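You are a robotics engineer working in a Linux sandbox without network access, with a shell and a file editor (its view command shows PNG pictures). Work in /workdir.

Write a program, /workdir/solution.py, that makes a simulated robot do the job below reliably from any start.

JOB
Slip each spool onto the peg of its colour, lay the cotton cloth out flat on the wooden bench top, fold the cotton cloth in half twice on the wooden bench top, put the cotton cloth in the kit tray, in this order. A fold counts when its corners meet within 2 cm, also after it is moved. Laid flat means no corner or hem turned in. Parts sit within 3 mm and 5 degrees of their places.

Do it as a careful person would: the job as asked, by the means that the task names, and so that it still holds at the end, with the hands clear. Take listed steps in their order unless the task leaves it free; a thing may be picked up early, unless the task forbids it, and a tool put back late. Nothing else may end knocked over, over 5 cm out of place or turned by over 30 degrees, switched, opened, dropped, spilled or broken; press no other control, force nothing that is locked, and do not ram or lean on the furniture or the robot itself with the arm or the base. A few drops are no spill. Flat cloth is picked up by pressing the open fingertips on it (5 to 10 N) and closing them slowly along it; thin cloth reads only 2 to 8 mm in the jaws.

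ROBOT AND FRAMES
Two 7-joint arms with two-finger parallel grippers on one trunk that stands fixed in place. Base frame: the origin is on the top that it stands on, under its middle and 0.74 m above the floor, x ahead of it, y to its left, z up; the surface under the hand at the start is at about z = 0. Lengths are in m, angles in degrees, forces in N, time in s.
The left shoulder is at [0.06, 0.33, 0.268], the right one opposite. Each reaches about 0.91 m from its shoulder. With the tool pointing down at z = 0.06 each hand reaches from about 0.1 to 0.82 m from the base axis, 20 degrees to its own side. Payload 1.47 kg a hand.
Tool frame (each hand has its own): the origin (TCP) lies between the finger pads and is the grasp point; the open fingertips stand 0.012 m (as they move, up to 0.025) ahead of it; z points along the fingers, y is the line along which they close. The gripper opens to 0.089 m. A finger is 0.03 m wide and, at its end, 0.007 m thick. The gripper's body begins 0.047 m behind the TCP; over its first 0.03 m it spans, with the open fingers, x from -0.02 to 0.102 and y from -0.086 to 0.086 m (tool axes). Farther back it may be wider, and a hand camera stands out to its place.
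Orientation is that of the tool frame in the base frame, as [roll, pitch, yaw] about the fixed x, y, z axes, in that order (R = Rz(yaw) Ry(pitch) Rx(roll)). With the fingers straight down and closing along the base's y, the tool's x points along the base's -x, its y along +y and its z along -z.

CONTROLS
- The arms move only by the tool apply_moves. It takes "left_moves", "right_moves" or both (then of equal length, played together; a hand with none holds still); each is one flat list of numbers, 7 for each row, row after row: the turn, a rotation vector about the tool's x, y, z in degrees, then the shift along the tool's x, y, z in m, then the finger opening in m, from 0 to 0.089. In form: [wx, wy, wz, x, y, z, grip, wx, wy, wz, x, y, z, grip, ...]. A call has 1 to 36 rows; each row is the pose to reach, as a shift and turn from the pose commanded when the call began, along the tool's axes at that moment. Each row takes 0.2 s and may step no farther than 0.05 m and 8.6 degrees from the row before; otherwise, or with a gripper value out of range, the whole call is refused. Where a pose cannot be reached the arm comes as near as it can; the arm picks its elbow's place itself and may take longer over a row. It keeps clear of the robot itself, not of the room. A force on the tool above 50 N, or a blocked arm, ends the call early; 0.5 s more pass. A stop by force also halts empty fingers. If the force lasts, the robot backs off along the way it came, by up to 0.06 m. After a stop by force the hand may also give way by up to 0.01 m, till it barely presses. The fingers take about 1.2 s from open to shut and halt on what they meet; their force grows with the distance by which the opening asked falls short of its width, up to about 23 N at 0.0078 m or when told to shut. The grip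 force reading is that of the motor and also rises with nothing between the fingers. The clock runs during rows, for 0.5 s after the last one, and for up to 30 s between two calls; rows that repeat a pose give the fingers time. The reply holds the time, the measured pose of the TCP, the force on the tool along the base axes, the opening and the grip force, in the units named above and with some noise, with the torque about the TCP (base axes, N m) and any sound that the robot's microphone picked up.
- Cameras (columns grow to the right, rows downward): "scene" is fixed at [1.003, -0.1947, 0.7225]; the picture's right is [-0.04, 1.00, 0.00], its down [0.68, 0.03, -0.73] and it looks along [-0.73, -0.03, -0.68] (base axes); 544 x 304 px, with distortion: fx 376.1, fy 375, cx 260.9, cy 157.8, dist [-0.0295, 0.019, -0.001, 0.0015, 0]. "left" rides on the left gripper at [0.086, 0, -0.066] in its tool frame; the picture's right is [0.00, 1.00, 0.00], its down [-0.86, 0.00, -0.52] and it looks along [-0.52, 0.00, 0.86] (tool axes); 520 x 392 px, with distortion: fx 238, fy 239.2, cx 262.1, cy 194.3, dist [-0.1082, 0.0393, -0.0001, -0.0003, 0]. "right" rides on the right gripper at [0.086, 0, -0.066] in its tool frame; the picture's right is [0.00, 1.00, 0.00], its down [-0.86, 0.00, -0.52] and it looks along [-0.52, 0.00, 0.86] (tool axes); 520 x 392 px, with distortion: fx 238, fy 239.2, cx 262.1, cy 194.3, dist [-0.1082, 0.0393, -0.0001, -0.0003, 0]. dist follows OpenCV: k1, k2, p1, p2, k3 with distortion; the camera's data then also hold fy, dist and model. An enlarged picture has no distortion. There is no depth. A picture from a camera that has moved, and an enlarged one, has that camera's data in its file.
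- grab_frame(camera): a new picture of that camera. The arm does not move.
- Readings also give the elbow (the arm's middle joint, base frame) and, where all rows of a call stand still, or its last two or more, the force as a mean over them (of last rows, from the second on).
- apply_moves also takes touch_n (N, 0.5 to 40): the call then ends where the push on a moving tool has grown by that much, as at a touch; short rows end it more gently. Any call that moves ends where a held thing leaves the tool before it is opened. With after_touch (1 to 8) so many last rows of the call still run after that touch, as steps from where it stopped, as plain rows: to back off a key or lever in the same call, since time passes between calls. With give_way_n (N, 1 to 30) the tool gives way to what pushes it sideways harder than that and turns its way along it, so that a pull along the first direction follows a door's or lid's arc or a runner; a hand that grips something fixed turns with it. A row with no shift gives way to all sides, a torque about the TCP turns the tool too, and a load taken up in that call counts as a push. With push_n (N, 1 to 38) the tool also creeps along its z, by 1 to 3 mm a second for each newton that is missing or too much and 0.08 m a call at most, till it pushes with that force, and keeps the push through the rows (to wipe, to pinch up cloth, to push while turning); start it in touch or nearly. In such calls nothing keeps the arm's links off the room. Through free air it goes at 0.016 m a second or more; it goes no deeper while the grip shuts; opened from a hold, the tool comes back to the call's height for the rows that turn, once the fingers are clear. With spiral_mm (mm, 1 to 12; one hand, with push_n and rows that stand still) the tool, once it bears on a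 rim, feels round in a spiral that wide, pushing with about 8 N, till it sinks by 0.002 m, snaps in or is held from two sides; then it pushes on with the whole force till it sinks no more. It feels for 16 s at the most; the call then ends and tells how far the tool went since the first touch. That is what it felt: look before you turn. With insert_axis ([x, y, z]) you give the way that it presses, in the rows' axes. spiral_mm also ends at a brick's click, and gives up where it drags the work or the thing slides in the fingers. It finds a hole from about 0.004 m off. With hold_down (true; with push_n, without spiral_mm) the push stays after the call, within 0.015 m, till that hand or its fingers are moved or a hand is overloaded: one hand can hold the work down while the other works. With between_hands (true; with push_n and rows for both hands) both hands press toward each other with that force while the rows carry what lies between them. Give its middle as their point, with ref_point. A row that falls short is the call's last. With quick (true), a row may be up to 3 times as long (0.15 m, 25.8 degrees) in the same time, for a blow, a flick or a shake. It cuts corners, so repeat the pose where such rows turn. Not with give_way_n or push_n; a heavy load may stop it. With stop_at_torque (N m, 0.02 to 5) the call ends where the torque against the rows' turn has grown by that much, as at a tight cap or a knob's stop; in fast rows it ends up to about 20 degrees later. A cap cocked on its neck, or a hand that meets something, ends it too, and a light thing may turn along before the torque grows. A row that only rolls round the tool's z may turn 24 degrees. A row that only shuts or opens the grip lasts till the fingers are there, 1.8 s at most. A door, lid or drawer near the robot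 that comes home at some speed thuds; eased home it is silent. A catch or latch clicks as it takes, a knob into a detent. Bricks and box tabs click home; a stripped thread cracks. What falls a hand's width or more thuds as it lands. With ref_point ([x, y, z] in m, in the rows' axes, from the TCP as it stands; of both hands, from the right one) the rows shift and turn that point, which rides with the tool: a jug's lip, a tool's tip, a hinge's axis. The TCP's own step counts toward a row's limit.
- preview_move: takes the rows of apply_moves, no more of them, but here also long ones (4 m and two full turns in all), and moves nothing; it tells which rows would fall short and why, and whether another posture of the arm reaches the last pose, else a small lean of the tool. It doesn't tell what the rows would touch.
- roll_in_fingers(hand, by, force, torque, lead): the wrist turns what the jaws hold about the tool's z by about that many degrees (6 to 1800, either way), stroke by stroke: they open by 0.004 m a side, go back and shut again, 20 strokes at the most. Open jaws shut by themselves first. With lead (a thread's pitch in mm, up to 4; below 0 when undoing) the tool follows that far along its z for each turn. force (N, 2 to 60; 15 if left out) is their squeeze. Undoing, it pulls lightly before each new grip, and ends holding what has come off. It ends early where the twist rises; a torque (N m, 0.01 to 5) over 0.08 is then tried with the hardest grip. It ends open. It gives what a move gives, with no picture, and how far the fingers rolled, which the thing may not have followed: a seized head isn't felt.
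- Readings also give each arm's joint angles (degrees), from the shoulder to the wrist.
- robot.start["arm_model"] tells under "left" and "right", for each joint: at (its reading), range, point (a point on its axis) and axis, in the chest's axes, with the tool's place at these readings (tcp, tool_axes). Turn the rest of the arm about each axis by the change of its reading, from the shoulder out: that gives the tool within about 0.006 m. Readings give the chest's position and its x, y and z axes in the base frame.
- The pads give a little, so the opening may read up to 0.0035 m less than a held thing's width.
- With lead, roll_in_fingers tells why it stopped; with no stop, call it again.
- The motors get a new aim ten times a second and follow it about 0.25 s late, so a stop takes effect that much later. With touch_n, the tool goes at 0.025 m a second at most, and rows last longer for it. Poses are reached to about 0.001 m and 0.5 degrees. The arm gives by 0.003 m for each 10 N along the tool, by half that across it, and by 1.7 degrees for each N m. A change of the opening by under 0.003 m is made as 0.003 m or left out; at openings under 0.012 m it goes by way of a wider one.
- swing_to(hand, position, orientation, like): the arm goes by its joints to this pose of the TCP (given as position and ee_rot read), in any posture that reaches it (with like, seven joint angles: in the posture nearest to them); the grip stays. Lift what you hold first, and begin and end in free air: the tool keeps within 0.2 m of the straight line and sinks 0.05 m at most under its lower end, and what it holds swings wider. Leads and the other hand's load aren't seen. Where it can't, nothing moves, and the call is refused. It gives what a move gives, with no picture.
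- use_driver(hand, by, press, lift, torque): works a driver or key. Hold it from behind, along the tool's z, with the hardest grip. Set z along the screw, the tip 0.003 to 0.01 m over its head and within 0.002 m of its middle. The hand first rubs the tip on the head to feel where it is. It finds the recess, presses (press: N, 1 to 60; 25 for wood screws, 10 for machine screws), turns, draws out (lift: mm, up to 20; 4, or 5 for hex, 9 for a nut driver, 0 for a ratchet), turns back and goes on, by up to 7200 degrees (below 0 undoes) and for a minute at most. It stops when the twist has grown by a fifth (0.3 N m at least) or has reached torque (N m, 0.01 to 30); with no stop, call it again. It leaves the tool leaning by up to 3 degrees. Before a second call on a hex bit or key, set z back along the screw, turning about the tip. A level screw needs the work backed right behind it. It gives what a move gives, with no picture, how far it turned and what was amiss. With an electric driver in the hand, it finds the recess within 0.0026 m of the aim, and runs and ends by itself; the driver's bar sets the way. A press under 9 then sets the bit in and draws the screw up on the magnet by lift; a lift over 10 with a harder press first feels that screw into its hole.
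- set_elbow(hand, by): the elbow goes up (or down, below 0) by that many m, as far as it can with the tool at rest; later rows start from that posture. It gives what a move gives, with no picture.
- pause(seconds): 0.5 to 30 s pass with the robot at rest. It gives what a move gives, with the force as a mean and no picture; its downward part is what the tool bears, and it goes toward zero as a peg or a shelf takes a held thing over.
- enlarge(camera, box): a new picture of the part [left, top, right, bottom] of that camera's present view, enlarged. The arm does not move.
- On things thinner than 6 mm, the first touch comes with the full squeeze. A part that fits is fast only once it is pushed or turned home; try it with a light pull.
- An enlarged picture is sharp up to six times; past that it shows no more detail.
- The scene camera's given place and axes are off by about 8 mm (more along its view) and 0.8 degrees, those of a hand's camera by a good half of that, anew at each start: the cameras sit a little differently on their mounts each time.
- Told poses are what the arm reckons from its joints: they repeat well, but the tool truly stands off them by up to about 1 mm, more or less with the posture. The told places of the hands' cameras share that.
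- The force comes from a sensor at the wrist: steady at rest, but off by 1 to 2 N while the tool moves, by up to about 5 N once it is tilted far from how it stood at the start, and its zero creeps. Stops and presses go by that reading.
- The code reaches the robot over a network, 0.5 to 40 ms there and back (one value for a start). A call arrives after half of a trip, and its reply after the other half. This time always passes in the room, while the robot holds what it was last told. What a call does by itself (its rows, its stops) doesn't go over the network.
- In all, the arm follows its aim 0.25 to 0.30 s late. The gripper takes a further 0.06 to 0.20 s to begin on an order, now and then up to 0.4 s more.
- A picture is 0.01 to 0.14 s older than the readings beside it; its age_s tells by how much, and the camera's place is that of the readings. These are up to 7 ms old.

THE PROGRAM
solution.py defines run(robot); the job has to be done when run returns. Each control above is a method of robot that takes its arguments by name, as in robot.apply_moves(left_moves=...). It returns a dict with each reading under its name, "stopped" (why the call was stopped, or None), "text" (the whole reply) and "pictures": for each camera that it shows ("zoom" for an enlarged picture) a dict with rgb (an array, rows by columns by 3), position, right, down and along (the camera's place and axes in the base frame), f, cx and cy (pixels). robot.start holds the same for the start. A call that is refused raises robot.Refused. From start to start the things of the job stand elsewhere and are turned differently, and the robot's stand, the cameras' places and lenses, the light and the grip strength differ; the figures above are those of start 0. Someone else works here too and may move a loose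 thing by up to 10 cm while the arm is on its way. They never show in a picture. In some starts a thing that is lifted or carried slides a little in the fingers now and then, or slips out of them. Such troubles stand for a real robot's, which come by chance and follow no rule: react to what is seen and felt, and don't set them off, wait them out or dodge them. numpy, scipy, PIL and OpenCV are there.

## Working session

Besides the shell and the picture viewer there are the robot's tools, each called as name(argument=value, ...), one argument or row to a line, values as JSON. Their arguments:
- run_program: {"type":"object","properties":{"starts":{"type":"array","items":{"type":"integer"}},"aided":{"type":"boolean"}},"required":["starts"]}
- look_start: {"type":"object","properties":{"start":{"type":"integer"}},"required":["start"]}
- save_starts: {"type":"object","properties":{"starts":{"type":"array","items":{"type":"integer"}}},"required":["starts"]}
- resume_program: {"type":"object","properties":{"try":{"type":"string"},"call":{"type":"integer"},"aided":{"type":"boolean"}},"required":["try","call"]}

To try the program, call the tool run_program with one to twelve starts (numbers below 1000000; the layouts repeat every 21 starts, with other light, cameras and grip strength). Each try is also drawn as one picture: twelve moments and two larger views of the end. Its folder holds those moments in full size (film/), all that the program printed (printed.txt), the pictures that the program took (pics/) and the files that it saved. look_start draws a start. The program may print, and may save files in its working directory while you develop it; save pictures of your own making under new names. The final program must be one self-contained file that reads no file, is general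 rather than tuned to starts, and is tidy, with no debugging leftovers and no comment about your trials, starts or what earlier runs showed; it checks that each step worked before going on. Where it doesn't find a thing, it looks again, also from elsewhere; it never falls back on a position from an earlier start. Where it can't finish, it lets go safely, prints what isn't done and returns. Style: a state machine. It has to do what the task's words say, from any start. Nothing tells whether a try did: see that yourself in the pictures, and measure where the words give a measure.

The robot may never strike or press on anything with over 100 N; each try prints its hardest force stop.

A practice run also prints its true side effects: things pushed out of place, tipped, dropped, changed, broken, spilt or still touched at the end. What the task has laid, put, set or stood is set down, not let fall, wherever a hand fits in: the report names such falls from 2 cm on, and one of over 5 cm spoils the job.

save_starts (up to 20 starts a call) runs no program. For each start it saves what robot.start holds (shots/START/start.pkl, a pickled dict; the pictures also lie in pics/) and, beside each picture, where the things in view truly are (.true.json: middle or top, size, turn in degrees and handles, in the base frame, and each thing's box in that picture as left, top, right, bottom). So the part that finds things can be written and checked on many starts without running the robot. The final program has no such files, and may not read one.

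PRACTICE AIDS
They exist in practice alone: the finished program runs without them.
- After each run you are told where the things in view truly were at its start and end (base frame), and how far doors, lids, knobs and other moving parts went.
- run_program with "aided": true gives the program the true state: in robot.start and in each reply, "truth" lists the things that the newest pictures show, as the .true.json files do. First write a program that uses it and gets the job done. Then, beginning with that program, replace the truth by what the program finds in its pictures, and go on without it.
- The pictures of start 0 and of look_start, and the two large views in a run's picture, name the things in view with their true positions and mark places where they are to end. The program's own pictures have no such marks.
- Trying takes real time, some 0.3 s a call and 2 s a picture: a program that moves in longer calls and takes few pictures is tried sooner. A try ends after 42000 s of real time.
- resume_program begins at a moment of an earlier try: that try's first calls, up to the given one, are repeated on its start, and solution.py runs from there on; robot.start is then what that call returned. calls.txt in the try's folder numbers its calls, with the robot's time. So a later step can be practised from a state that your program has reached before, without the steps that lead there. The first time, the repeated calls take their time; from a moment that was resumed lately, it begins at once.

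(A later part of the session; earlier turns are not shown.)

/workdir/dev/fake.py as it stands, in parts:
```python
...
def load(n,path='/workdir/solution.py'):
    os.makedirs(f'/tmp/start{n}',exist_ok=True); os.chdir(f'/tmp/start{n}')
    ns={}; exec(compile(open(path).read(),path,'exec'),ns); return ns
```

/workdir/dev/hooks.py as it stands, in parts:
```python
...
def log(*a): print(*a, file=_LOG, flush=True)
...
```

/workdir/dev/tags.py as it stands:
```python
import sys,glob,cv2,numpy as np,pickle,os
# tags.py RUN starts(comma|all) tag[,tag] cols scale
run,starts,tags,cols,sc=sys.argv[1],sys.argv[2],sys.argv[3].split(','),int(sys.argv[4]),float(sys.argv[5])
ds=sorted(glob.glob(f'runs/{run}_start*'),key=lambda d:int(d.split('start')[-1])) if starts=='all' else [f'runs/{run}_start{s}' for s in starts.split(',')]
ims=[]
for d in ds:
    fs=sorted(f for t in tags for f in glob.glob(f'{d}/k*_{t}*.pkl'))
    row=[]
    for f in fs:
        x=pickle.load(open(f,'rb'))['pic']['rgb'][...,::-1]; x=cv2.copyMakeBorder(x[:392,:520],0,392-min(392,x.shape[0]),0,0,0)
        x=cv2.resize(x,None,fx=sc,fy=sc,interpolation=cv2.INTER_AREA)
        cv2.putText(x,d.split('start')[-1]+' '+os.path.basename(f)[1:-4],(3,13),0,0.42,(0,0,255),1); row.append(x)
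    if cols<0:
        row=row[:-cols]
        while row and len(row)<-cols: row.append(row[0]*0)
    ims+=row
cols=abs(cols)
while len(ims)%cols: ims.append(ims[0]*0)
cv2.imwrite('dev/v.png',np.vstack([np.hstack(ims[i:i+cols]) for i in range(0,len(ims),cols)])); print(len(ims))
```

View /workdir/dev/v.png

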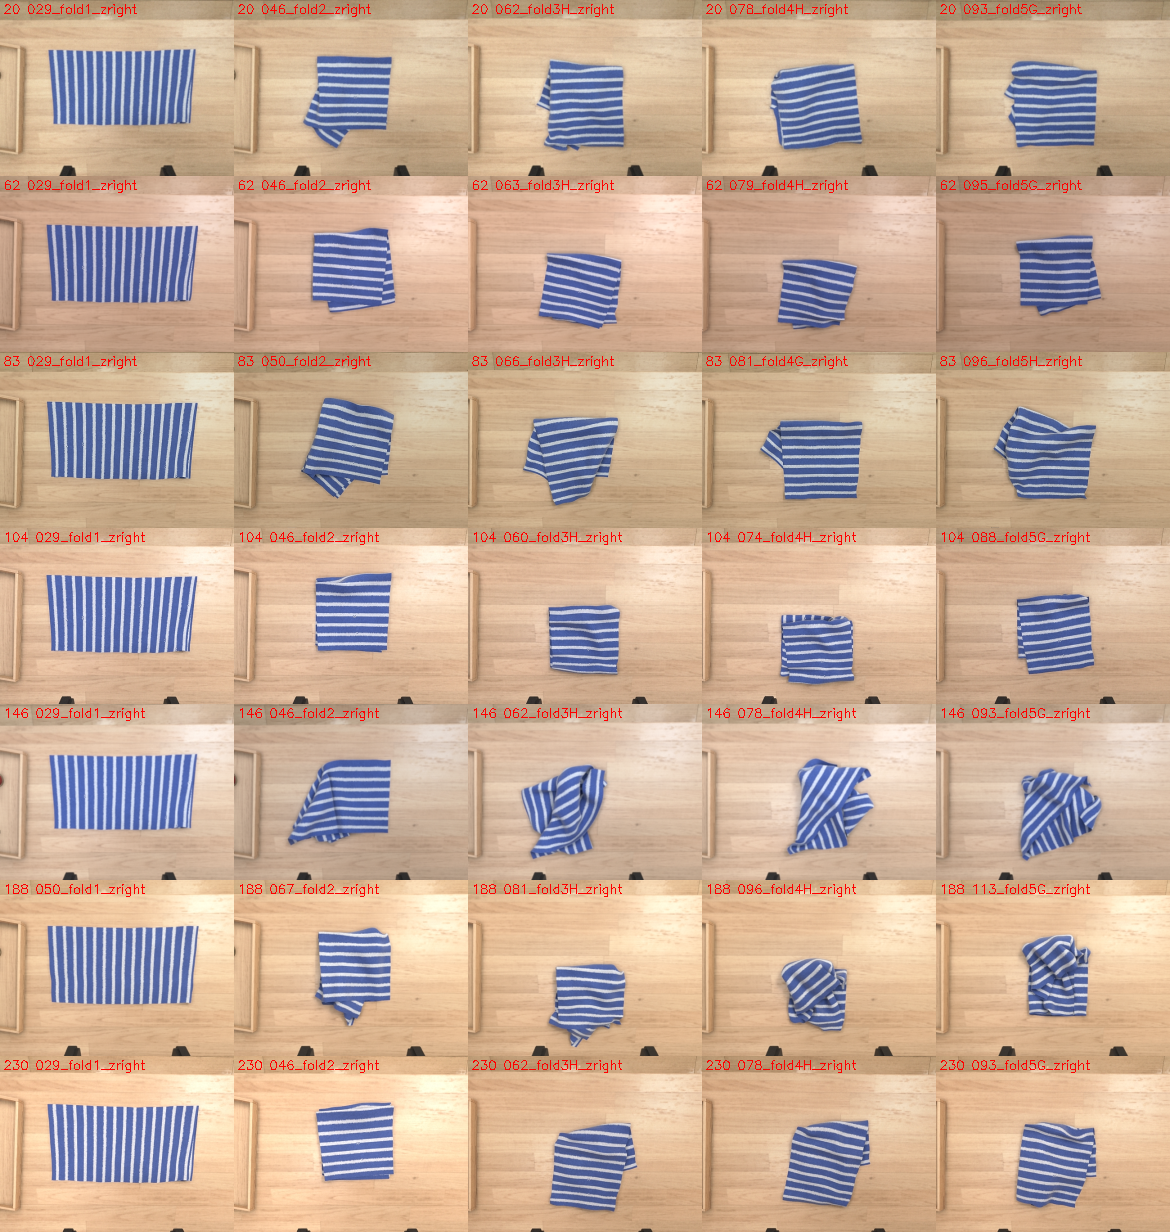

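```bash
cd /workdir && for s in 104 230 62 20; do echo == $s; grep -E "^TRUE (flat|fold|hanging|down|lifted)" runs/015_start$s/log.txt | cut -c6- | awk '{$2="";print}' | tail -n +2; done; for r in 012 013; do echo $r; grep -h "^TRUE fold1" runs/${r}_start*/log.txt | cut -c6-; done
```

```text
== 104
flat  19 271,111,1 289,-235,10 640,-234,0 626,121,1 0.99 0.01
hanging  23 225,94,12 226,-249,17 241,-265,16 243,90,9 0.1 0.192
fold1  29 385,103,1 387,-247,13 385,-259,1 385,96,1 0.52 0.013
hanging  37 211,-169,20 248,-156,24 228,-150,1 215,-161,12 0.06 0.189
down  38 387,-164,2 400,-156,1 378,-148,1 388,-162,1 0.24 0.039
hanging  39 203,-168,15 238,-156,15 233,-151,1 209,-161,8 0.05 0.184
down  40 386,-161,2 400,-154,1 379,-148,1 387,-159,1 0.24 0.039
fold2  46 387,-162,2 402,-154,1 380,-148,1 388,-159,1 0.25 0.027
fold2  47 387,-162,2 402,-154,1 380,-148,1 388,-159,1 0.25 0.027
lifted  53 407,-160,34 390,-149,1 409,-139,25 409,-154,31 0.22 0.054
hanging  54 566,-184,160 482,-22,1 567,-163,150 568,-179,157 0.14 0.181
down  55 350,-184,13 446,-16,1 350,-163,2 352,-179,9 0.23 0.036
fold3H  60 321,-184,2 446,-16,1 325,-163,1 320,-182,1 0.25 0.035
lifted  67 394,-181,38 458,-14,1 394,-153,51 393,-173,53 0.16 0.075
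hanging  68 566,-186,154 551,-13,2 567,-159,167 567,-178,169 0.09 0.192
down  69 360,-187,13 456,-7,1 363,-160,25 364,-179,28 0.19 0.052
fold4H  74 317,-189,1 454,-7,1 317,-161,1 318,-186,1 0.26 0.03
lifted  81 308,-198,1 462,-20,1 308,-163,1 312,-193,1 0.26 0.058
hanging  82 272,-211,17 286,-154,50 285,-169,12 276,-204,15 0.07 0.188
down  83 347,-211,1 421,-140,1 349,-173,1 352,-209,1 0.26 0.036
fold5G  88 346,-210,1 420,-140,1 349,-171,1 352,-208,1 0.27 0.031
== 230
flat  19 272,108,1 289,-238,10 640,-235,0 626,121,1 0.99 0.01
hanging  23 281,97,12 279,-246,15 302,-259,13 299,96,9 0.11 0.188
fold1  29 383,103,1 386,-247,12 385,-258,3 383,99,1 0.51 0.012
hanging  37 264,-164,13 306,-152,20 292,-160,5 274,-155,4 0.07 0.173
down  38 389,-168,3 410,-156,1 385,-159,1 385,-161,2 0.24 0.031
hanging  39 262,-158,7 300,-145,14 285,-156,1 273,-151,1 0.06 0.172
down  40 388,-167,3 408,-159,1 384,-160,1 383,-160,1 0.24 0.031
fold2  46 401,-175,4 413,-162,1 390,-164,1 389,-164,1 0.25 0.029
fold2  48 401,-175,4 413,-162,1 390,-164,1 389,-164,1 0.25 0.029
lifted  55 445,-161,76 450,-162,35 448,-157,34 448,-156,33 0.21 0.077
hanging  56 569,-176,201 429,-185,1 566,-173,159 566,-172,158 0.18 0.201
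down  57 362,-177,51 418,-230,1 352,-172,10 351,-172,9 0.25 0.053
fold3H  62 304,-173,16 418,-230,1 316,-170,1 308,-168,7 0.3 0.028
lifted  71 331,-168,60 396,-236,1 334,-165,36 333,-166,44 0.24 0.073
hanging  72 567,-170,177 431,-200,1 567,-167,152 567,-169,160 0.18 0.189
down  73 365,-170,36 427,-225,1 361,-166,11 362,-168,19 0.25 0.048
fold4H  78 321,-170,6 427,-225,1 320,-165,1 321,-167,3 0.29 0.034
lifted  86 307,-168,3 407,-222,1 309,-160,1 309,-163,1 0.27 0.048
hanging  87 250,-171,1 268,-208,48 308,-107,1 297,-121,1 0.11 0.186
down  88 310,-165,1 396,-211,1 319,-81,1 307,-75,1 0.28 0.034
fold5G  93 310,-155,1 393,-207,1 323,-75,1 312,-69,1 0.29 0.033
== 62
flat  19 268,104,1 293,-241,10 640,-232,-5 623,123,1 1.0 0.01
hanging  23 228,94,10 229,-249,19 248,-262,17 249,93,7 0.09 0.192
fold1  29 382,100,1 388,-249,12 386,-260,1 382,97,1 0.51 0.012
hanging  37 195,-140,6 242,-168,14 217,-172,3 204,-135,1 0.07 0.179
down  38 372,-145,4 394,-181,1 377,-180,1 367,-137,2 0.27 0.031
hanging  39 193,-136,1 242,-166,8 225,-171,3 202,-136,1 0.06 0.175
down  40 372,-146,4 395,-182,1 379,-181,1 368,-140,2 0.28 0.031
fold2  46 376,-148,4 399,-184,1 382,-183,1 371,-142,2 0.29 0.018
fold2  48 376,-148,4 399,-184,1 382,-183,1 371,-142,2 0.29 0.018
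lifted  56 390,-141,76 368,-173,1 405,-177,36 391,-133,81 0.23 0.081
hanging  57 555,-150,193 547,-42,53 567,-185,155 556,-139,199 0.1 0.199
down  58 367,-150,58 425,-72,1 361,-186,14 369,-139,59 0.22 0.059
fold3H  63 312,-146,1 424,-73,1 323,-186,1 307,-139,1 0.27 0.022
lifted  72 347,-149,33 436,-74,1 330,-173,1 329,-129,25 0.23 0.055
hanging  73 551,-163,167 570,-48,56 551,-40,68 527,-41,130 0.13 0.188
down  74 328,-162,12 450,-65,1 378,-69,1 322,-131,1 0.21 0.034
fold4H  79 319,-157,1 450,-65,1 378,-70,1 320,-131,1 0.23 0.031
lifted  88 333,-173,1 458,-65,6 389,-83,1 335,-164,1 0.19 0.065
hanging  89 244,-199,47 302,-197,67 294,-181,46 247,-192,43 0.08 0.194
down  90 364,-188,6 393,-191,1 382,-223,1 367,-186,4 0.22 0.042
fold5G  95 378,-189,6 403,-192,1 393,-224,1 379,-187,5 0.27 0.025
== 20
flat  19 270,111,1 288,-235,10 636,-235,1 624,123,1 0.99 0.01
hanging  23 227,93,13 225,-250,20 244,-265,18 249,92,9 0.1 0.193
fold1  29 384,102,2 389,-248,12 386,-261,2 384,97,1 0.52 0.012
hanging  37 200,-172,16 247,-158,15 258,-77,1 208,-29,1 0.09 0.185
down  38 369,-160,1 386,-164,1 345,-45,1 327,-17,15 0.27 0.039
hanging  39 203,-174,15 242,-161,15 246,-16,1 219,-19,1 0.1 0.185
down  40 367,-161,1 382,-163,1 328,-13,16 320,-28,17 0.29 0.034
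fold2  46 367,-161,1 382,-163,1 327,-13,15 319,-28,15 0.3 0.037
fold2  48 367,-161,1 382,-163,1 327,-13,15 319,-28,15 0.3 0.037
lifted  55 379,-162,40 387,-153,9 327,-10,1 344,-14,2 0.27 0.054
hanging  56 566,-207,174 402,-153,9 373,-73,1 530,-64,120 0.28 0.188
down  57 344,-206,17 399,-154,10 358,-91,1 312,-74,1 0.32 0.035
fold3H  62 319,-204,2 400,-154,10 358,-91,1 308,-78,1 0.34 0.034
lifted  71 369,-206,34 405,-152,10 361,-95,1 335,-49,1 0.29 0.064
hanging  72 565,-211,159 411,-155,10 384,-112,1 544,12,87 0.29 0.193
down  73 348,-210,12 405,-159,4 384,-113,1 425,0,5 0.31 0.049
fold4H  78 328,-213,1 405,-159,2 384,-113,1 425,0,5 0.35 0.047
lifted  86 341,-210,1 405,-147,2 392,-94,1 453,8,14 0.29 0.077
hanging  87 266,-207,3 267,-147,42 255,-96,52 287,-5,68 0.08 0.199
down  88 321,-209,1 380,-138,3 379,-85,1 409,4,1 0.3 0.056
fold5G  93 325,-209,1 382,-138,3 383,-86,1 413,5,1 0.36 0.037
012
fold1 call 70 360,104,7 358,-242,9 354,-253,6 355,100,1 0.53 0.009
fold1 call 64 355,103,2 358,-248,12 359,-255,5 357,99,1 0.53 0.012
fold1 call 54 352,119,1 354,-236,11 355,-242,7 354,106,1 0.52 0.011
fold1 call 65 355,107,2 358,-246,10 360,-249,9 356,104,1 0.52 0.01
fold1 call 47 356,107,2 356,-238,13 358,-248,1 356,102,1 0.52 0.013
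fold1 call 76 360,103,4 354,-236,6 353,-244,1 355,109,1 0.53 0.009
fold1 call 70 353,108,1 357,-250,11 357,-254,1 352,103,1 0.53 0.015
fold1 call 48 353,114,2 353,-239,9 354,-247,5 354,108,1 0.53 0.009
fold1 call 71 356,109,1 354,-245,8 357,-255,1 355,99,1 0.52 0.017
fold1 call 64 358,105,2 356,-246,5 360,-250,1 359,103,1 0.52 0.018
fold1 call 54 355,112,1 353,-242,12 358,-248,1 356,101,1 0.51 0.012
fold1 call 65 357,104,15 360,-249,5 355,-255,1 365,95,11 0.52 0.015
013
fold1 call 30 355,104,1 358,-246,11 353,-258,3 353,95,1 0.51 0.011
fold1 call 30 355,105,1 357,-245,12 356,-259,3 353,97,1 0.52 0.012
fold1 call 30 355,102,1 359,-247,12 355,-260,2 353,98,1 0.52 0.012
fold1 call 30 355,104,1 358,-246,11 356,-261,6 353,95,1 0.52 0.011
fold1 call 30 354,103,1 357,-247,12 356,-255,5 353,99,1 0.51 0.012
fold1 call 30 355,104,1 358,-246,12 354,-257,4 354,99,1 0.52 0.012
fold1 call 30 353,103,1 358,-245,15 355,-260,1 353,94,1 0.51 0.015
fold1 call 30 354,104,1 357,-246,12 357,-254,5 353,99,1 0.51 0.012
fold1 call 30 356,106,1 355,-244,11 356,-256,4 355,102,1 0.51 0.011
fold1 call 40 354,110,3 354,-245,9 359,-247,6 353,101,1 0.52 0.009
fold1 call 30 353,102,1 358,-247,12 359,-257,5 352,96,1 0.51 0.012
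fold1 call 30 355,104,1 357,-246,12 358,-254,6 353,97,1 0.51 0.012
```

```bash
cd /workdir && sed -n '/TRUE fold1/,/TRUE fold2/p' runs/015_start104/log.txt | cut -c1-200
```

```text
TRUE fold1 call 29 385,103,1 387,-247,13 385,-259,1 385,96,1 0.52 0.013
  [30] t=96.4 r p=[0.4308, -0.2388, 0.2512] o=[-180, 0, 0] F=[0.0, 0.2, 0.0] w=0.0595 gf=0.0 j=[11, -18, 3, 131, 1, 66, 13]  
SPREAD fold1 17
  [31] t=99.0 l p=[0.4709, 0.095, 0.2003] o=[-180, -4, 0] F=[0.3, 0.3, -0.4] w=0.0752 gf=0.1 j=[31, 5, -2, 115, 2, 63, 28]  
  [31] t=99.0 r p=[0.4718, -0.2464, 0.1995] o=[-180, 4, 0] F=[-0.1, 0.0, -0.1] w=0.0752 gf=0.0 j=[10, -10, 2, 134, 0, 53, 12]  
  [32] t=102.0 l p=[0.5442, -0.0771, 0.0268] o=[-180, -11, 0] F=[-0.2, 0.3, 0.3] w=0.0752 gf=0.0 j=[38, 53, 0, 70, 7, 66, 35]  
  [32] t=102.0 r p=[0.4018, -0.0782, 0.0271] o=[-180, 11, 0] F=[0.0, 0.1, 0.0] w=0.0752 gf=0.1 j=[16, 12, 19, 144, -35, 18, 67]  
  [33] t=108.7 l p=[0.5447, -0.0799, 0.0282] o=[180, -10, 0] F=[-0.1, -1.0, 9.3] w=0.0046 gf=28.0 j=[38, 53, 0, 71, 7, 65, 34] push_n=9 
  [33] t=108.7 r p=[0.4054, -0.076, 0.0287] o=[-180, 11, 0] F=[0.0, 1.4, 9.1] w=0.0032 gf=9.2 j=[16, 12, 18, 144, -35, 18, 67] push_n=9 
  [34] t=109.7 l p=[0.5426, -0.0773, 0.036] o=[-180, -11, 0] F=[-0.9, 0.2, -0.1] w=0.0046 gf=28.3 j=[38, 52, 0, 71, 7, 66, 35]  
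  [34] t=109.7 r p=[0.4025, -0.0782, 0.0376] o=[180, 11, 0] F=[0.9, 0.2, -0.2] w=0.0032 gf=8.6 j=[15, 10, 20, 144, -31, 19, 64]  
PINCH1 0.075 9 w 0.0046 28.3
PINCH1 0.075 9 w 0.0032 8.6
  [37] t=116.2 l p=[0.2347, 0.0015, 0.1796] o=[-90, 0, -14] F=[-0.1, -3.9, -0.1] w=0.0038 gf=28.0 j=[49, -24, 10, 152, 18, 41, 136]  
  [37] t=116.2 r p=[0.2341, -0.1397, 0.18] o=[-90, -18, 1] F=[0.2, 4.4, 0.5] w=0.0032 gf=8.4 j=[42, -28, -4, 151, 10, 72, -56]  
TRUE hanging call 37 211,-169,20 248,-156,24 228,-150,1 215,-161,12 0.06 0.189
  [38] t=121.1 l p=[0.5381, 0.0027, 0.0307] o=[-90, -21, -14] F=[-0.8, -1.2, 3.8] w=0.0049 gf=27.5 j=[28, 44, -2, 86, 26, 65, 103]  
  [38] t=121.1 r p=[0.5401, -0.143, 0.0338] o=[-90, -20, 14] F=[-1.8, 1.8, 5.9] w=0.0038 gf=28.1 j=[29, 37, -17, 99, 31, 66, -95]  
SPREAD down 23
TRUE down call 38 387,-164,2 400,-156,1 378,-148,1 388,-162,1 0.24 0.039
  [39] t=126.7 l p=[0.2325, 0.0004, 0.1767] o=[-90, 0, -14] F=[-0.7, -4.1, -0.7] w=0.0038 gf=28.0 j=[50, -24, 9, 152, 17, 40, 137]  
  [39] t=126.7 r p=[0.2315, -0.1407, 0.175] o=[-90, -17, 1] F=[0.2, 4.7, 0.8] w=0.0028 gf=28.0 j=[46, -30, -8, 152, 9, 70, -54]  
TRUE hanging call 39 203,-168,15 238,-156,15 233,-151,1 209,-161,8 0.05 0.184
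  [40] t=131.1 l p=[0.5396, 0.003, 0.0328] o=[-90, -20, -14] F=[-0.2, -0.6, 3.5] w=0.0049 gf=28.3 j=[28, 44, -2, 87, 25, 64, 102]  
  [40] t=131.1 r p=[0.5395, -0.1419, 0.0331] o=[-90, -20, 14] F=[-1.0, 0.9, 6.5] w=0.0038 gf=28.2 j=[32, 38, -21, 99, 34, 67, -96]  
SPREAD down 22
TRUE down call 40 386,-161,2 400,-154,1 379,-148,1 387,-159,1 0.24 0.039
  [41] t=134.8 l p=[0.5784, 0.003, 0.117] o=[-90, 0, -14] F=[-0.1, 0.4, 0.2] w=0.0248 gf=0.1 j=[34, 30, -6, 98, 20, 48, 106]  
  [41] t=134.8 r p=[0.5773, -0.142, 0.1168] o=[-90, 0, 14] F=[-0.1, 0.2, 0.1] w=0.0248 gf=0.1 j=[37, 22, -24, 111, 30, 49, -94]  
  [42] t=136.8 l p=[0.5779, 0.1028, 0.1769] o=[-90, 0, 0] F=[-0.1, 0.3, 0.2] w=0.0248 gf=0.0 j=[35, 22, -13, 98, 6, 61, 110]  
  [43] t=138.1 r p=[0.5776, -0.242, 0.1778] o=[-90, 0, 0] F=[0.0, 0.3, 0.0] w=0.0248 gf=0.1 j=[41, 16, -34, 109, 10, 58, -88]  
  [44] t=139.7 r p=[0.5775, -0.242, 0.1782] o=[-90, 0, 0] F=[-0.2, 0.5, 0.1] w=0.0248 gf=0.0 j=[10, 13, 0, 109, 0, 58, -80]  
  [45] t=142.8 l p=[0.3998, 0.3299, 0.2792] o=[180, 0, 0] F=[0.0, 0.0, -0.1] w=0.0248 gf=0.1 j=[29, -30, -24, 134, -12, 74, 11]  
  [45] t=142.8 r p=[0.385, -0.0693, 0.3592] o=[180, 16, 0] F=[-0.2, 0.1, 0.0] w=0.0595 gf=0.0 j=[17, -24, 22, 121, -1, 69, 39]  
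TRUE fold2 call 46 387,-162,2 402,-154,1 380,-148,1 388,-159,1 0.25 0.027
```

```bash
cd /workdir && python3 - <<'E'
import glob,numpy as np
seen=set()
for f in sorted(glob.glob('runs/0*_start*/log.txt')):
    for l in open(f):
        w=l.split()
        if l.startswith('TRUE') and len(w)>8:
            try: op=float(w[-2]); c=np.array([[float(x) for x in p.split(',')] for p in w[-6:-2]])
            except: continue
            if op>0.9 and c.shape==(4,3):
                d=lambda i,j: round(np.linalg.norm(c[i]-c[j]))
                s=int(f.split('start')[1].split('/')[0])
                key=(f,d(0,1),d(1,2))
                if key in seen or (s%21==20 and 'flat' not in l) or (s%21==20 and s>70): continue
                seen.add(key); print(f[5:18],s%21,w[1],op,'sides',d(0,1),d(1,2),d(2,3),d(3,0),'diag',d(0,2),d(1,3),'z',c[:,2])
E
grep -h '"own_corners"' -A22 shots/{1,2,3,20}/pics/000_scene.true.json | tr -d ' \n' | cut -c1-900; python3 -c "
import json;print([t for t in json.load(open('/workdir/shots/20/pics/000_scene.true.json'))['things'] if 'cloth' in t['name']])"
```

```text
013_start20/l 20 flat 0.98 sides 347 351 356 354 diag 504 491 z [ 1. 10.  1.  1.]
013_start41/l 20 flat 1.0 sides 355 353 344 357 diag 499 497 z [1. 8. 3. 1.]
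013_start62/l 20 flat 0.96 sides 346 347 346 355 diag 496 490 z [ 1. 10.  0.  1.]
014_start20/l 20 flat 0.98 sides 345 337 353 355 diag 497 485 z [  1.  10. -15.   1.]
014_start41/l 20 flat 0.98 sides 346 344 339 355 diag 492 486 z [ 1. 10.  1.  1.]
014_start62/l 20 flat 1.0 sides 346 348 356 356 diag 501 493 z [ 1. 10. -6.  1.]
015_start20/l 20 flat 0.99 sides 347 348 358 354 diag 504 491 z [ 1. 10.  1.  1.]
015_start41/l 20 flat 0.98 sides 347 351 357 354 diag 504 492 z [ 1. 10.  1.  1.]
015_start62/l 20 flat 1.0 sides 346 347 355 356 diag 501 491 z [ 1. 10. -5.  1.]
{"time_s":0.0,"things":[{"name":"twinespool","centre":[0.298,0.312,0.027],"size":[0.034,0.034,0.042],"yaw":86.0,"tilt":0,"foot_top_z":[0.006,0.048],"box":[357,175,372,196]},{"name":"twinespool","centre":[0.398,0.315,0.027],"size":[0.034,0.034,0.042],"yaw":86.0,"tilt":0,"foot_top_z":[0.006,0.048],"box":[380,196,397,218]},{"name":"twinespool","centre":[0.316,0.441,0.027],"size":[0.034,0.034,0.042],"yaw":86.0,"tilt":0,"foot_top_z":[0.006,0.048],"box":[399,169,415,188]},{"name":"twinespool","centre":[0.414,0.41,0.027],"size":[0.034,0.034,0.042],"yaw":86.0,"tilt":0,"foot_top_z":[0.006,0.048],"box":[414,191,430,212]},{"name":"cottoncloth","centre":[0.325,-0.259,0.025],"corners":[[0.426,-0.19,0.001],[0.306,-0.126,0.017],[0.217,-0.312,0.001],[0.4,-0.356,0.001]],"top_z":0.082,"own_corners":[[0.236,-0.337,0.003],[0.325,-0.317,0.025],[0.4,-0.356,0.001],[0.31,-0.148,0.001]],"lies_open":0.26,"box":[1
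[{'name': 'cotton cloth', 'centre': [0.284, -0.3, 0.026], 'corners': [[0.403, -0.237, 0.005], [0.233, -0.181, 0.001], [0.187, -0.368, 0.001], [0.389, -0.386, 0.002]], 'top_z': 0.084, 'own_corners': [[0.187, -0.368, 0.001], [0.284, -0.344, 0.02], [0.389, -0.386, 0.002], [0.233, -0.181, 0.001]], 'lies_open': 0.28, 'box': [91, 142, 183, 211]}]
```

```bash
cd /workdir && for r in 010 011 012; do for f in runs/${r}_start*/log.txt; do echo $f $(grep "^TRUE" $f | awk '$(NF-1)>0.84' | tail -1 | cut -c6-); done; done | cut -c1-150 | head -40; grep -h "^TRUE" runs/011_start20/log.txt | head -20
```

```text
runs/010_start104/log.txt
runs/010_start125/log.txt
runs/010_start146/log.txt
runs/010_start167/log.txt
runs/010_start188/log.txt
runs/010_start20/log.txt
runs/010_start209/log.txt
runs/010_start230/log.txt
runs/010_start251/log.txt
runs/010_start41/log.txt
runs/010_start62/log.txt
runs/010_start83/log.txt
runs/011_start104/log.txt
runs/011_start125/log.txt
runs/011_start146/log.txt
runs/011_start167/log.txt
runs/011_start188/log.txt
runs/011_start20/log.txt
runs/011_start209/log.txt
runs/011_start230/log.txt
runs/011_start251/log.txt
runs/011_start41/log.txt
runs/011_start62/log.txt
runs/011_start83/log.txt
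runs/012_start104/log.txt laid3s call 61 331,159,7 285,-180,8 631,-236,1 630,108,-47 0.95 0.008
runs/012_start125/log.txt laid2s call 39 196,94,2 198,-256,9 543,-206,1 472,142,1 0.91 0.017
runs/012_start146/log.txt laid2s call 45 196,96,1 222,-258,9 575,-241,1 550,106,1 0.99 0.009
runs/012_start167/log.txt
runs/012_start188/log.txt laid2s call 38 197,96,1 219,-239,1 563,-235,11 549,110,1 0.99 0.011
runs/012_start20/log.txt laid3s call 67 280,98,3 276,-240,7 631,-246,1 628,100,1 0.96 0.017
runs/012_start209/log.txt
runs/012_start230/log.txt laid2s call 39 195,95,1 209,-257,8 562,-252,1 551,100,1 1.0 0.008
runs/012_start251/log.txt
runs/012_start41/log.txt laid3s call 55 317,89,1 351,-261,4 631,-224,-66 634,87,1 0.85 0.018
runs/012_start62/log.txt laid2s call 45 194,103,1 203,-251,11 552,-244,3 547,101,1 1.0 0.011
runs/012_start83/log.txt
TRUE pinched call 5 ([[0.187, -0.368, 0.001], [0.284, -0.344, 0.02], [0.381, -0.371, 0.008], [0.237, -0.178, 0.001]], 0.26, 0.084, {})
TRUE pinched call 11 ([[0.188, -0.368, 0.001], [0.284, -0.343, 0.02], [0.391, -0.377, 0.008], [0.247, -0.199, 0.007]], 0.26, 0.082, {})
TRUE taut call 14 ([[0.375, 0.123, 0.03], [0.424, -0.183, 0.042], [0.415, -0.2, 0.313], [0.404, 0.124, 0.316]], 0.1, 0.346, {})
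TRUE down call 16 ([[0.263, 0.113, 0.001], [0.267, -0.236, 0.009], [0.564, -0.235, 0.001], [0.563, 0.082, 0.001]], 0.89, 0.023, {})
TRUE opened call 17 ([[0.263, 0.113, 0.001], [0.268, -0.237, 0.009], [0.565, -0.229, 0.001], [0.586, 0.083, 0.001]], 0.93, 0.02, {})
TRUE laid1 call 20 ([[0.263, 0.113, 0.001], [0.268, -0.237, 0.009], [0.568, -0.233, 0.001], [0.59, 0.083, 0.001]], 0.94, 0.018, {})
TRUE pinched call 25 ([[0.257, 0.106, 0.001], [0.286, -0.238, 0.008], [0.582, -0.243, 0.004], [0.595, 0.094, 0.001]], 0.93, 0.037, {})
TRUE pinched call 31 ([[0.283, 0.107, 0.012], [0.294, -0.242, 0.006], [0.57, -0.24, 0.005], [0.573, 0.097, 0.001]], 0.84, 0.042, {})
TRUE taut call 35 ([[0.393, 0.141, 0.316], [0.387, -0.215, 0.316], [0.405, -0.218, 0.061], [0.385, 0.116, 0.052]], 0.07, 0.348, {})
TRUE down call 37 ([[0.271, 0.105, 0.001], [0.269, -0.238, 0.001], [0.562, -0.249, 0.005], [0.568, 0.09, 0.001]], 0.84, 0.031, {})
TRUE opened call 38 ([[0.254, 0.107, 0.004], [0.258, -0.223, 0.001], [0.561, -0.249, 0.005], [0.568, 0.09, 0.001]], 0.88, 0.023, {})
TRUE laid2 call 41 ([[0.263, 0.111, 0.004], [0.258, -0.223, 0.001], [0.561, -0.249, 0.005], [0.568, 0.09, 0.001]], 0.89, 0.02, {})
TRUE pinched call 46 ([[0.249, 0.101, 0.001], [0.263, -0.218, 0.001], [0.538, -0.249, 0.003], [0.537, 0.092, 0.004]], 0.79, 0.038, {})
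TRUE taut call 50 ([[0.392, 0.143, 0.031], [0.389, -0.193, 0.029], [0.403, -0.211, 0.312], [0.4, 0.138, 0.313]], 0.05, 0.347, {})
TRUE down call 52 ([[0.265, 0.111, 0.003], [0.268, -0.232, 0.013], [0.582, -0.241, 0.001], [0.565, 0.09, 0.001]], 0.9, 0.024, {})
TRUE opened call 53 ([[0.265, 0.111, 0.003], [0.268, -0.232, 0.013], [0.602, -0.244, 0.001], [0.586, 0.09, 0.001]], 0.95, 0.016, {})
TRUE laid3 call 56 ([[0.265, 0.111, 0.003], [0.268, -0.232, 0.013], [0.602, -0.244, 0.001], [0.586, 0.09, 0.001]], 0.95, 0.016, {})
TRUE pinched call 61 ([[0.291, 0.114, 0.003], [0.287, -0.229, 0.013], [0.591, -0.25, 0.001], [0.582, 0.088, 0.001]], 0.89, 0.037, {})
TRUE hanging call 64 ([[0.326, 0.118, 0.048], [0.296, -0.223, 0.033], [0.303, -0.245, 0.017], [0.316, 0.097, 0.016]], 0.11, 0.2, {})
TRUE down call 66 ([[0.402, 0.116, 0.004], [0.391, -0.23, 0.014], [0.382, -0.254, 0.001], [0.373, 0.093, 0.012]], 0.51, 0.022, {})
```

```bash
cd /workdir && python3 - <<'E'
import glob,numpy as np
for run in ('014','015'):
  for f in sorted(glob.glob(f'runs/{run}_start*/log.txt')):
    last=None; pend=None; ws=[]
    for l in open(f):
        w=l.split()
        if l.startswith('CARRY'): pend=(w[1:],last); ws=[]
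        if l.startswith('PINCH1'): ws.append(w[-2])
        if l.startswith('TRUE'):
            c=np.array([[float(x) for x in p.split(',')] for p in w[-6:-2]])
            if w[1].startswith('fold') and pend and pend[0][0][0] in 'FG':
                a=pend[1]; print(f[5:17],pend[0][:2],ws,'before',(a-a[0])[1:,:2].astype(int).tolist(),'after',(c-c[0])[1:,:2].astype(int).tolist()); pend=None
            if w[1].startswith('fold'): last=c
E
grep -n "kind" dev/e9.py | head -20
```

```text
014_start104 ['F', '0.062'] ['0.0024', '0.0077'] before [[33, 0], [28, -7], [73, -8]] after [[32, 18], [34, -2], [82, -3]]
015_start104 ['G0', '0.045'] ['0.0028', '0.0028'] before [[137, 182], [0, 28], [1, 3]] after [[74, 70], [3, 39], [6, 2]]
015_start146 ['G1', '0.075'] ['0.0035', '0.0027'] before [[-134, 130], [-56, 73], [-192, 204]] after [[-121, 120], [-69, 29], [-191, 167]]
015_start188 ['G1', '0.06'] ['0.004', '0.004'] before [[-135, -86], [-138, -100], [-113, 15]] after [[-169, -73], [-169, -68], [-119, 30]]
015_start20/ ['G0', '0.075'] ['0.0104', '0.0024'] before [[77, 54], [56, 100], [97, 213]] after [[57, 71], [58, 123], [88, 214]]
015_start230 ['G1', '0.045'] ['0.0029', '0.0019'] before [[106, -55], [-1, 5], [0, 3]] after [[83, -52], [13, 80], [2, 86]]
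015_start62/ ['G0', '0.06'] ['0.0027', '0.0056'] before [[131, 92], [59, 87], [1, 26]] after [[25, -3], [15, -35], [1, 2]]
015_start83/ ['G1', '0.06'] ['0.0037', '0.0023'] before [[-18, -106], [-54, 5], [11, 26]] after [[54, 45], [42, 156], [2, 36]]
161:            kind=('EFD','FED','DEF','EEF')[V//3][trial]; big=(V+trial)%3
167:            log('CARRY',kind,op3,'m',round(bearing(m)),'len',round(far-near,3),round(wide,3))
168:            if kind=='D':
172:                g.move({h:dict(by=[0,0,0.03],step=0.015)}); frame(g,h,'pinch%d%s'%(3+trial,kind)); show('lifted')
176:                t=m if kind=='E' else -m; edge=far if kind=='E' else -near; w=min(wide,0.175)-0.034
178:                g.move({h:dict(by=[0,0,0.02],step=0.015) for h in HANDS}); frame(g,'right','pinch%d%s'%(3+trial,kind)); show('lifted')
182:            view2(g,'fold%d%s'%(3+trial,kind),centre); spread('carried')
```

```bash
cd /workdir && python3 dev/tags.py 015 104,230,62 pinch2,pinch5 -3 0.72
```

```text
9
```

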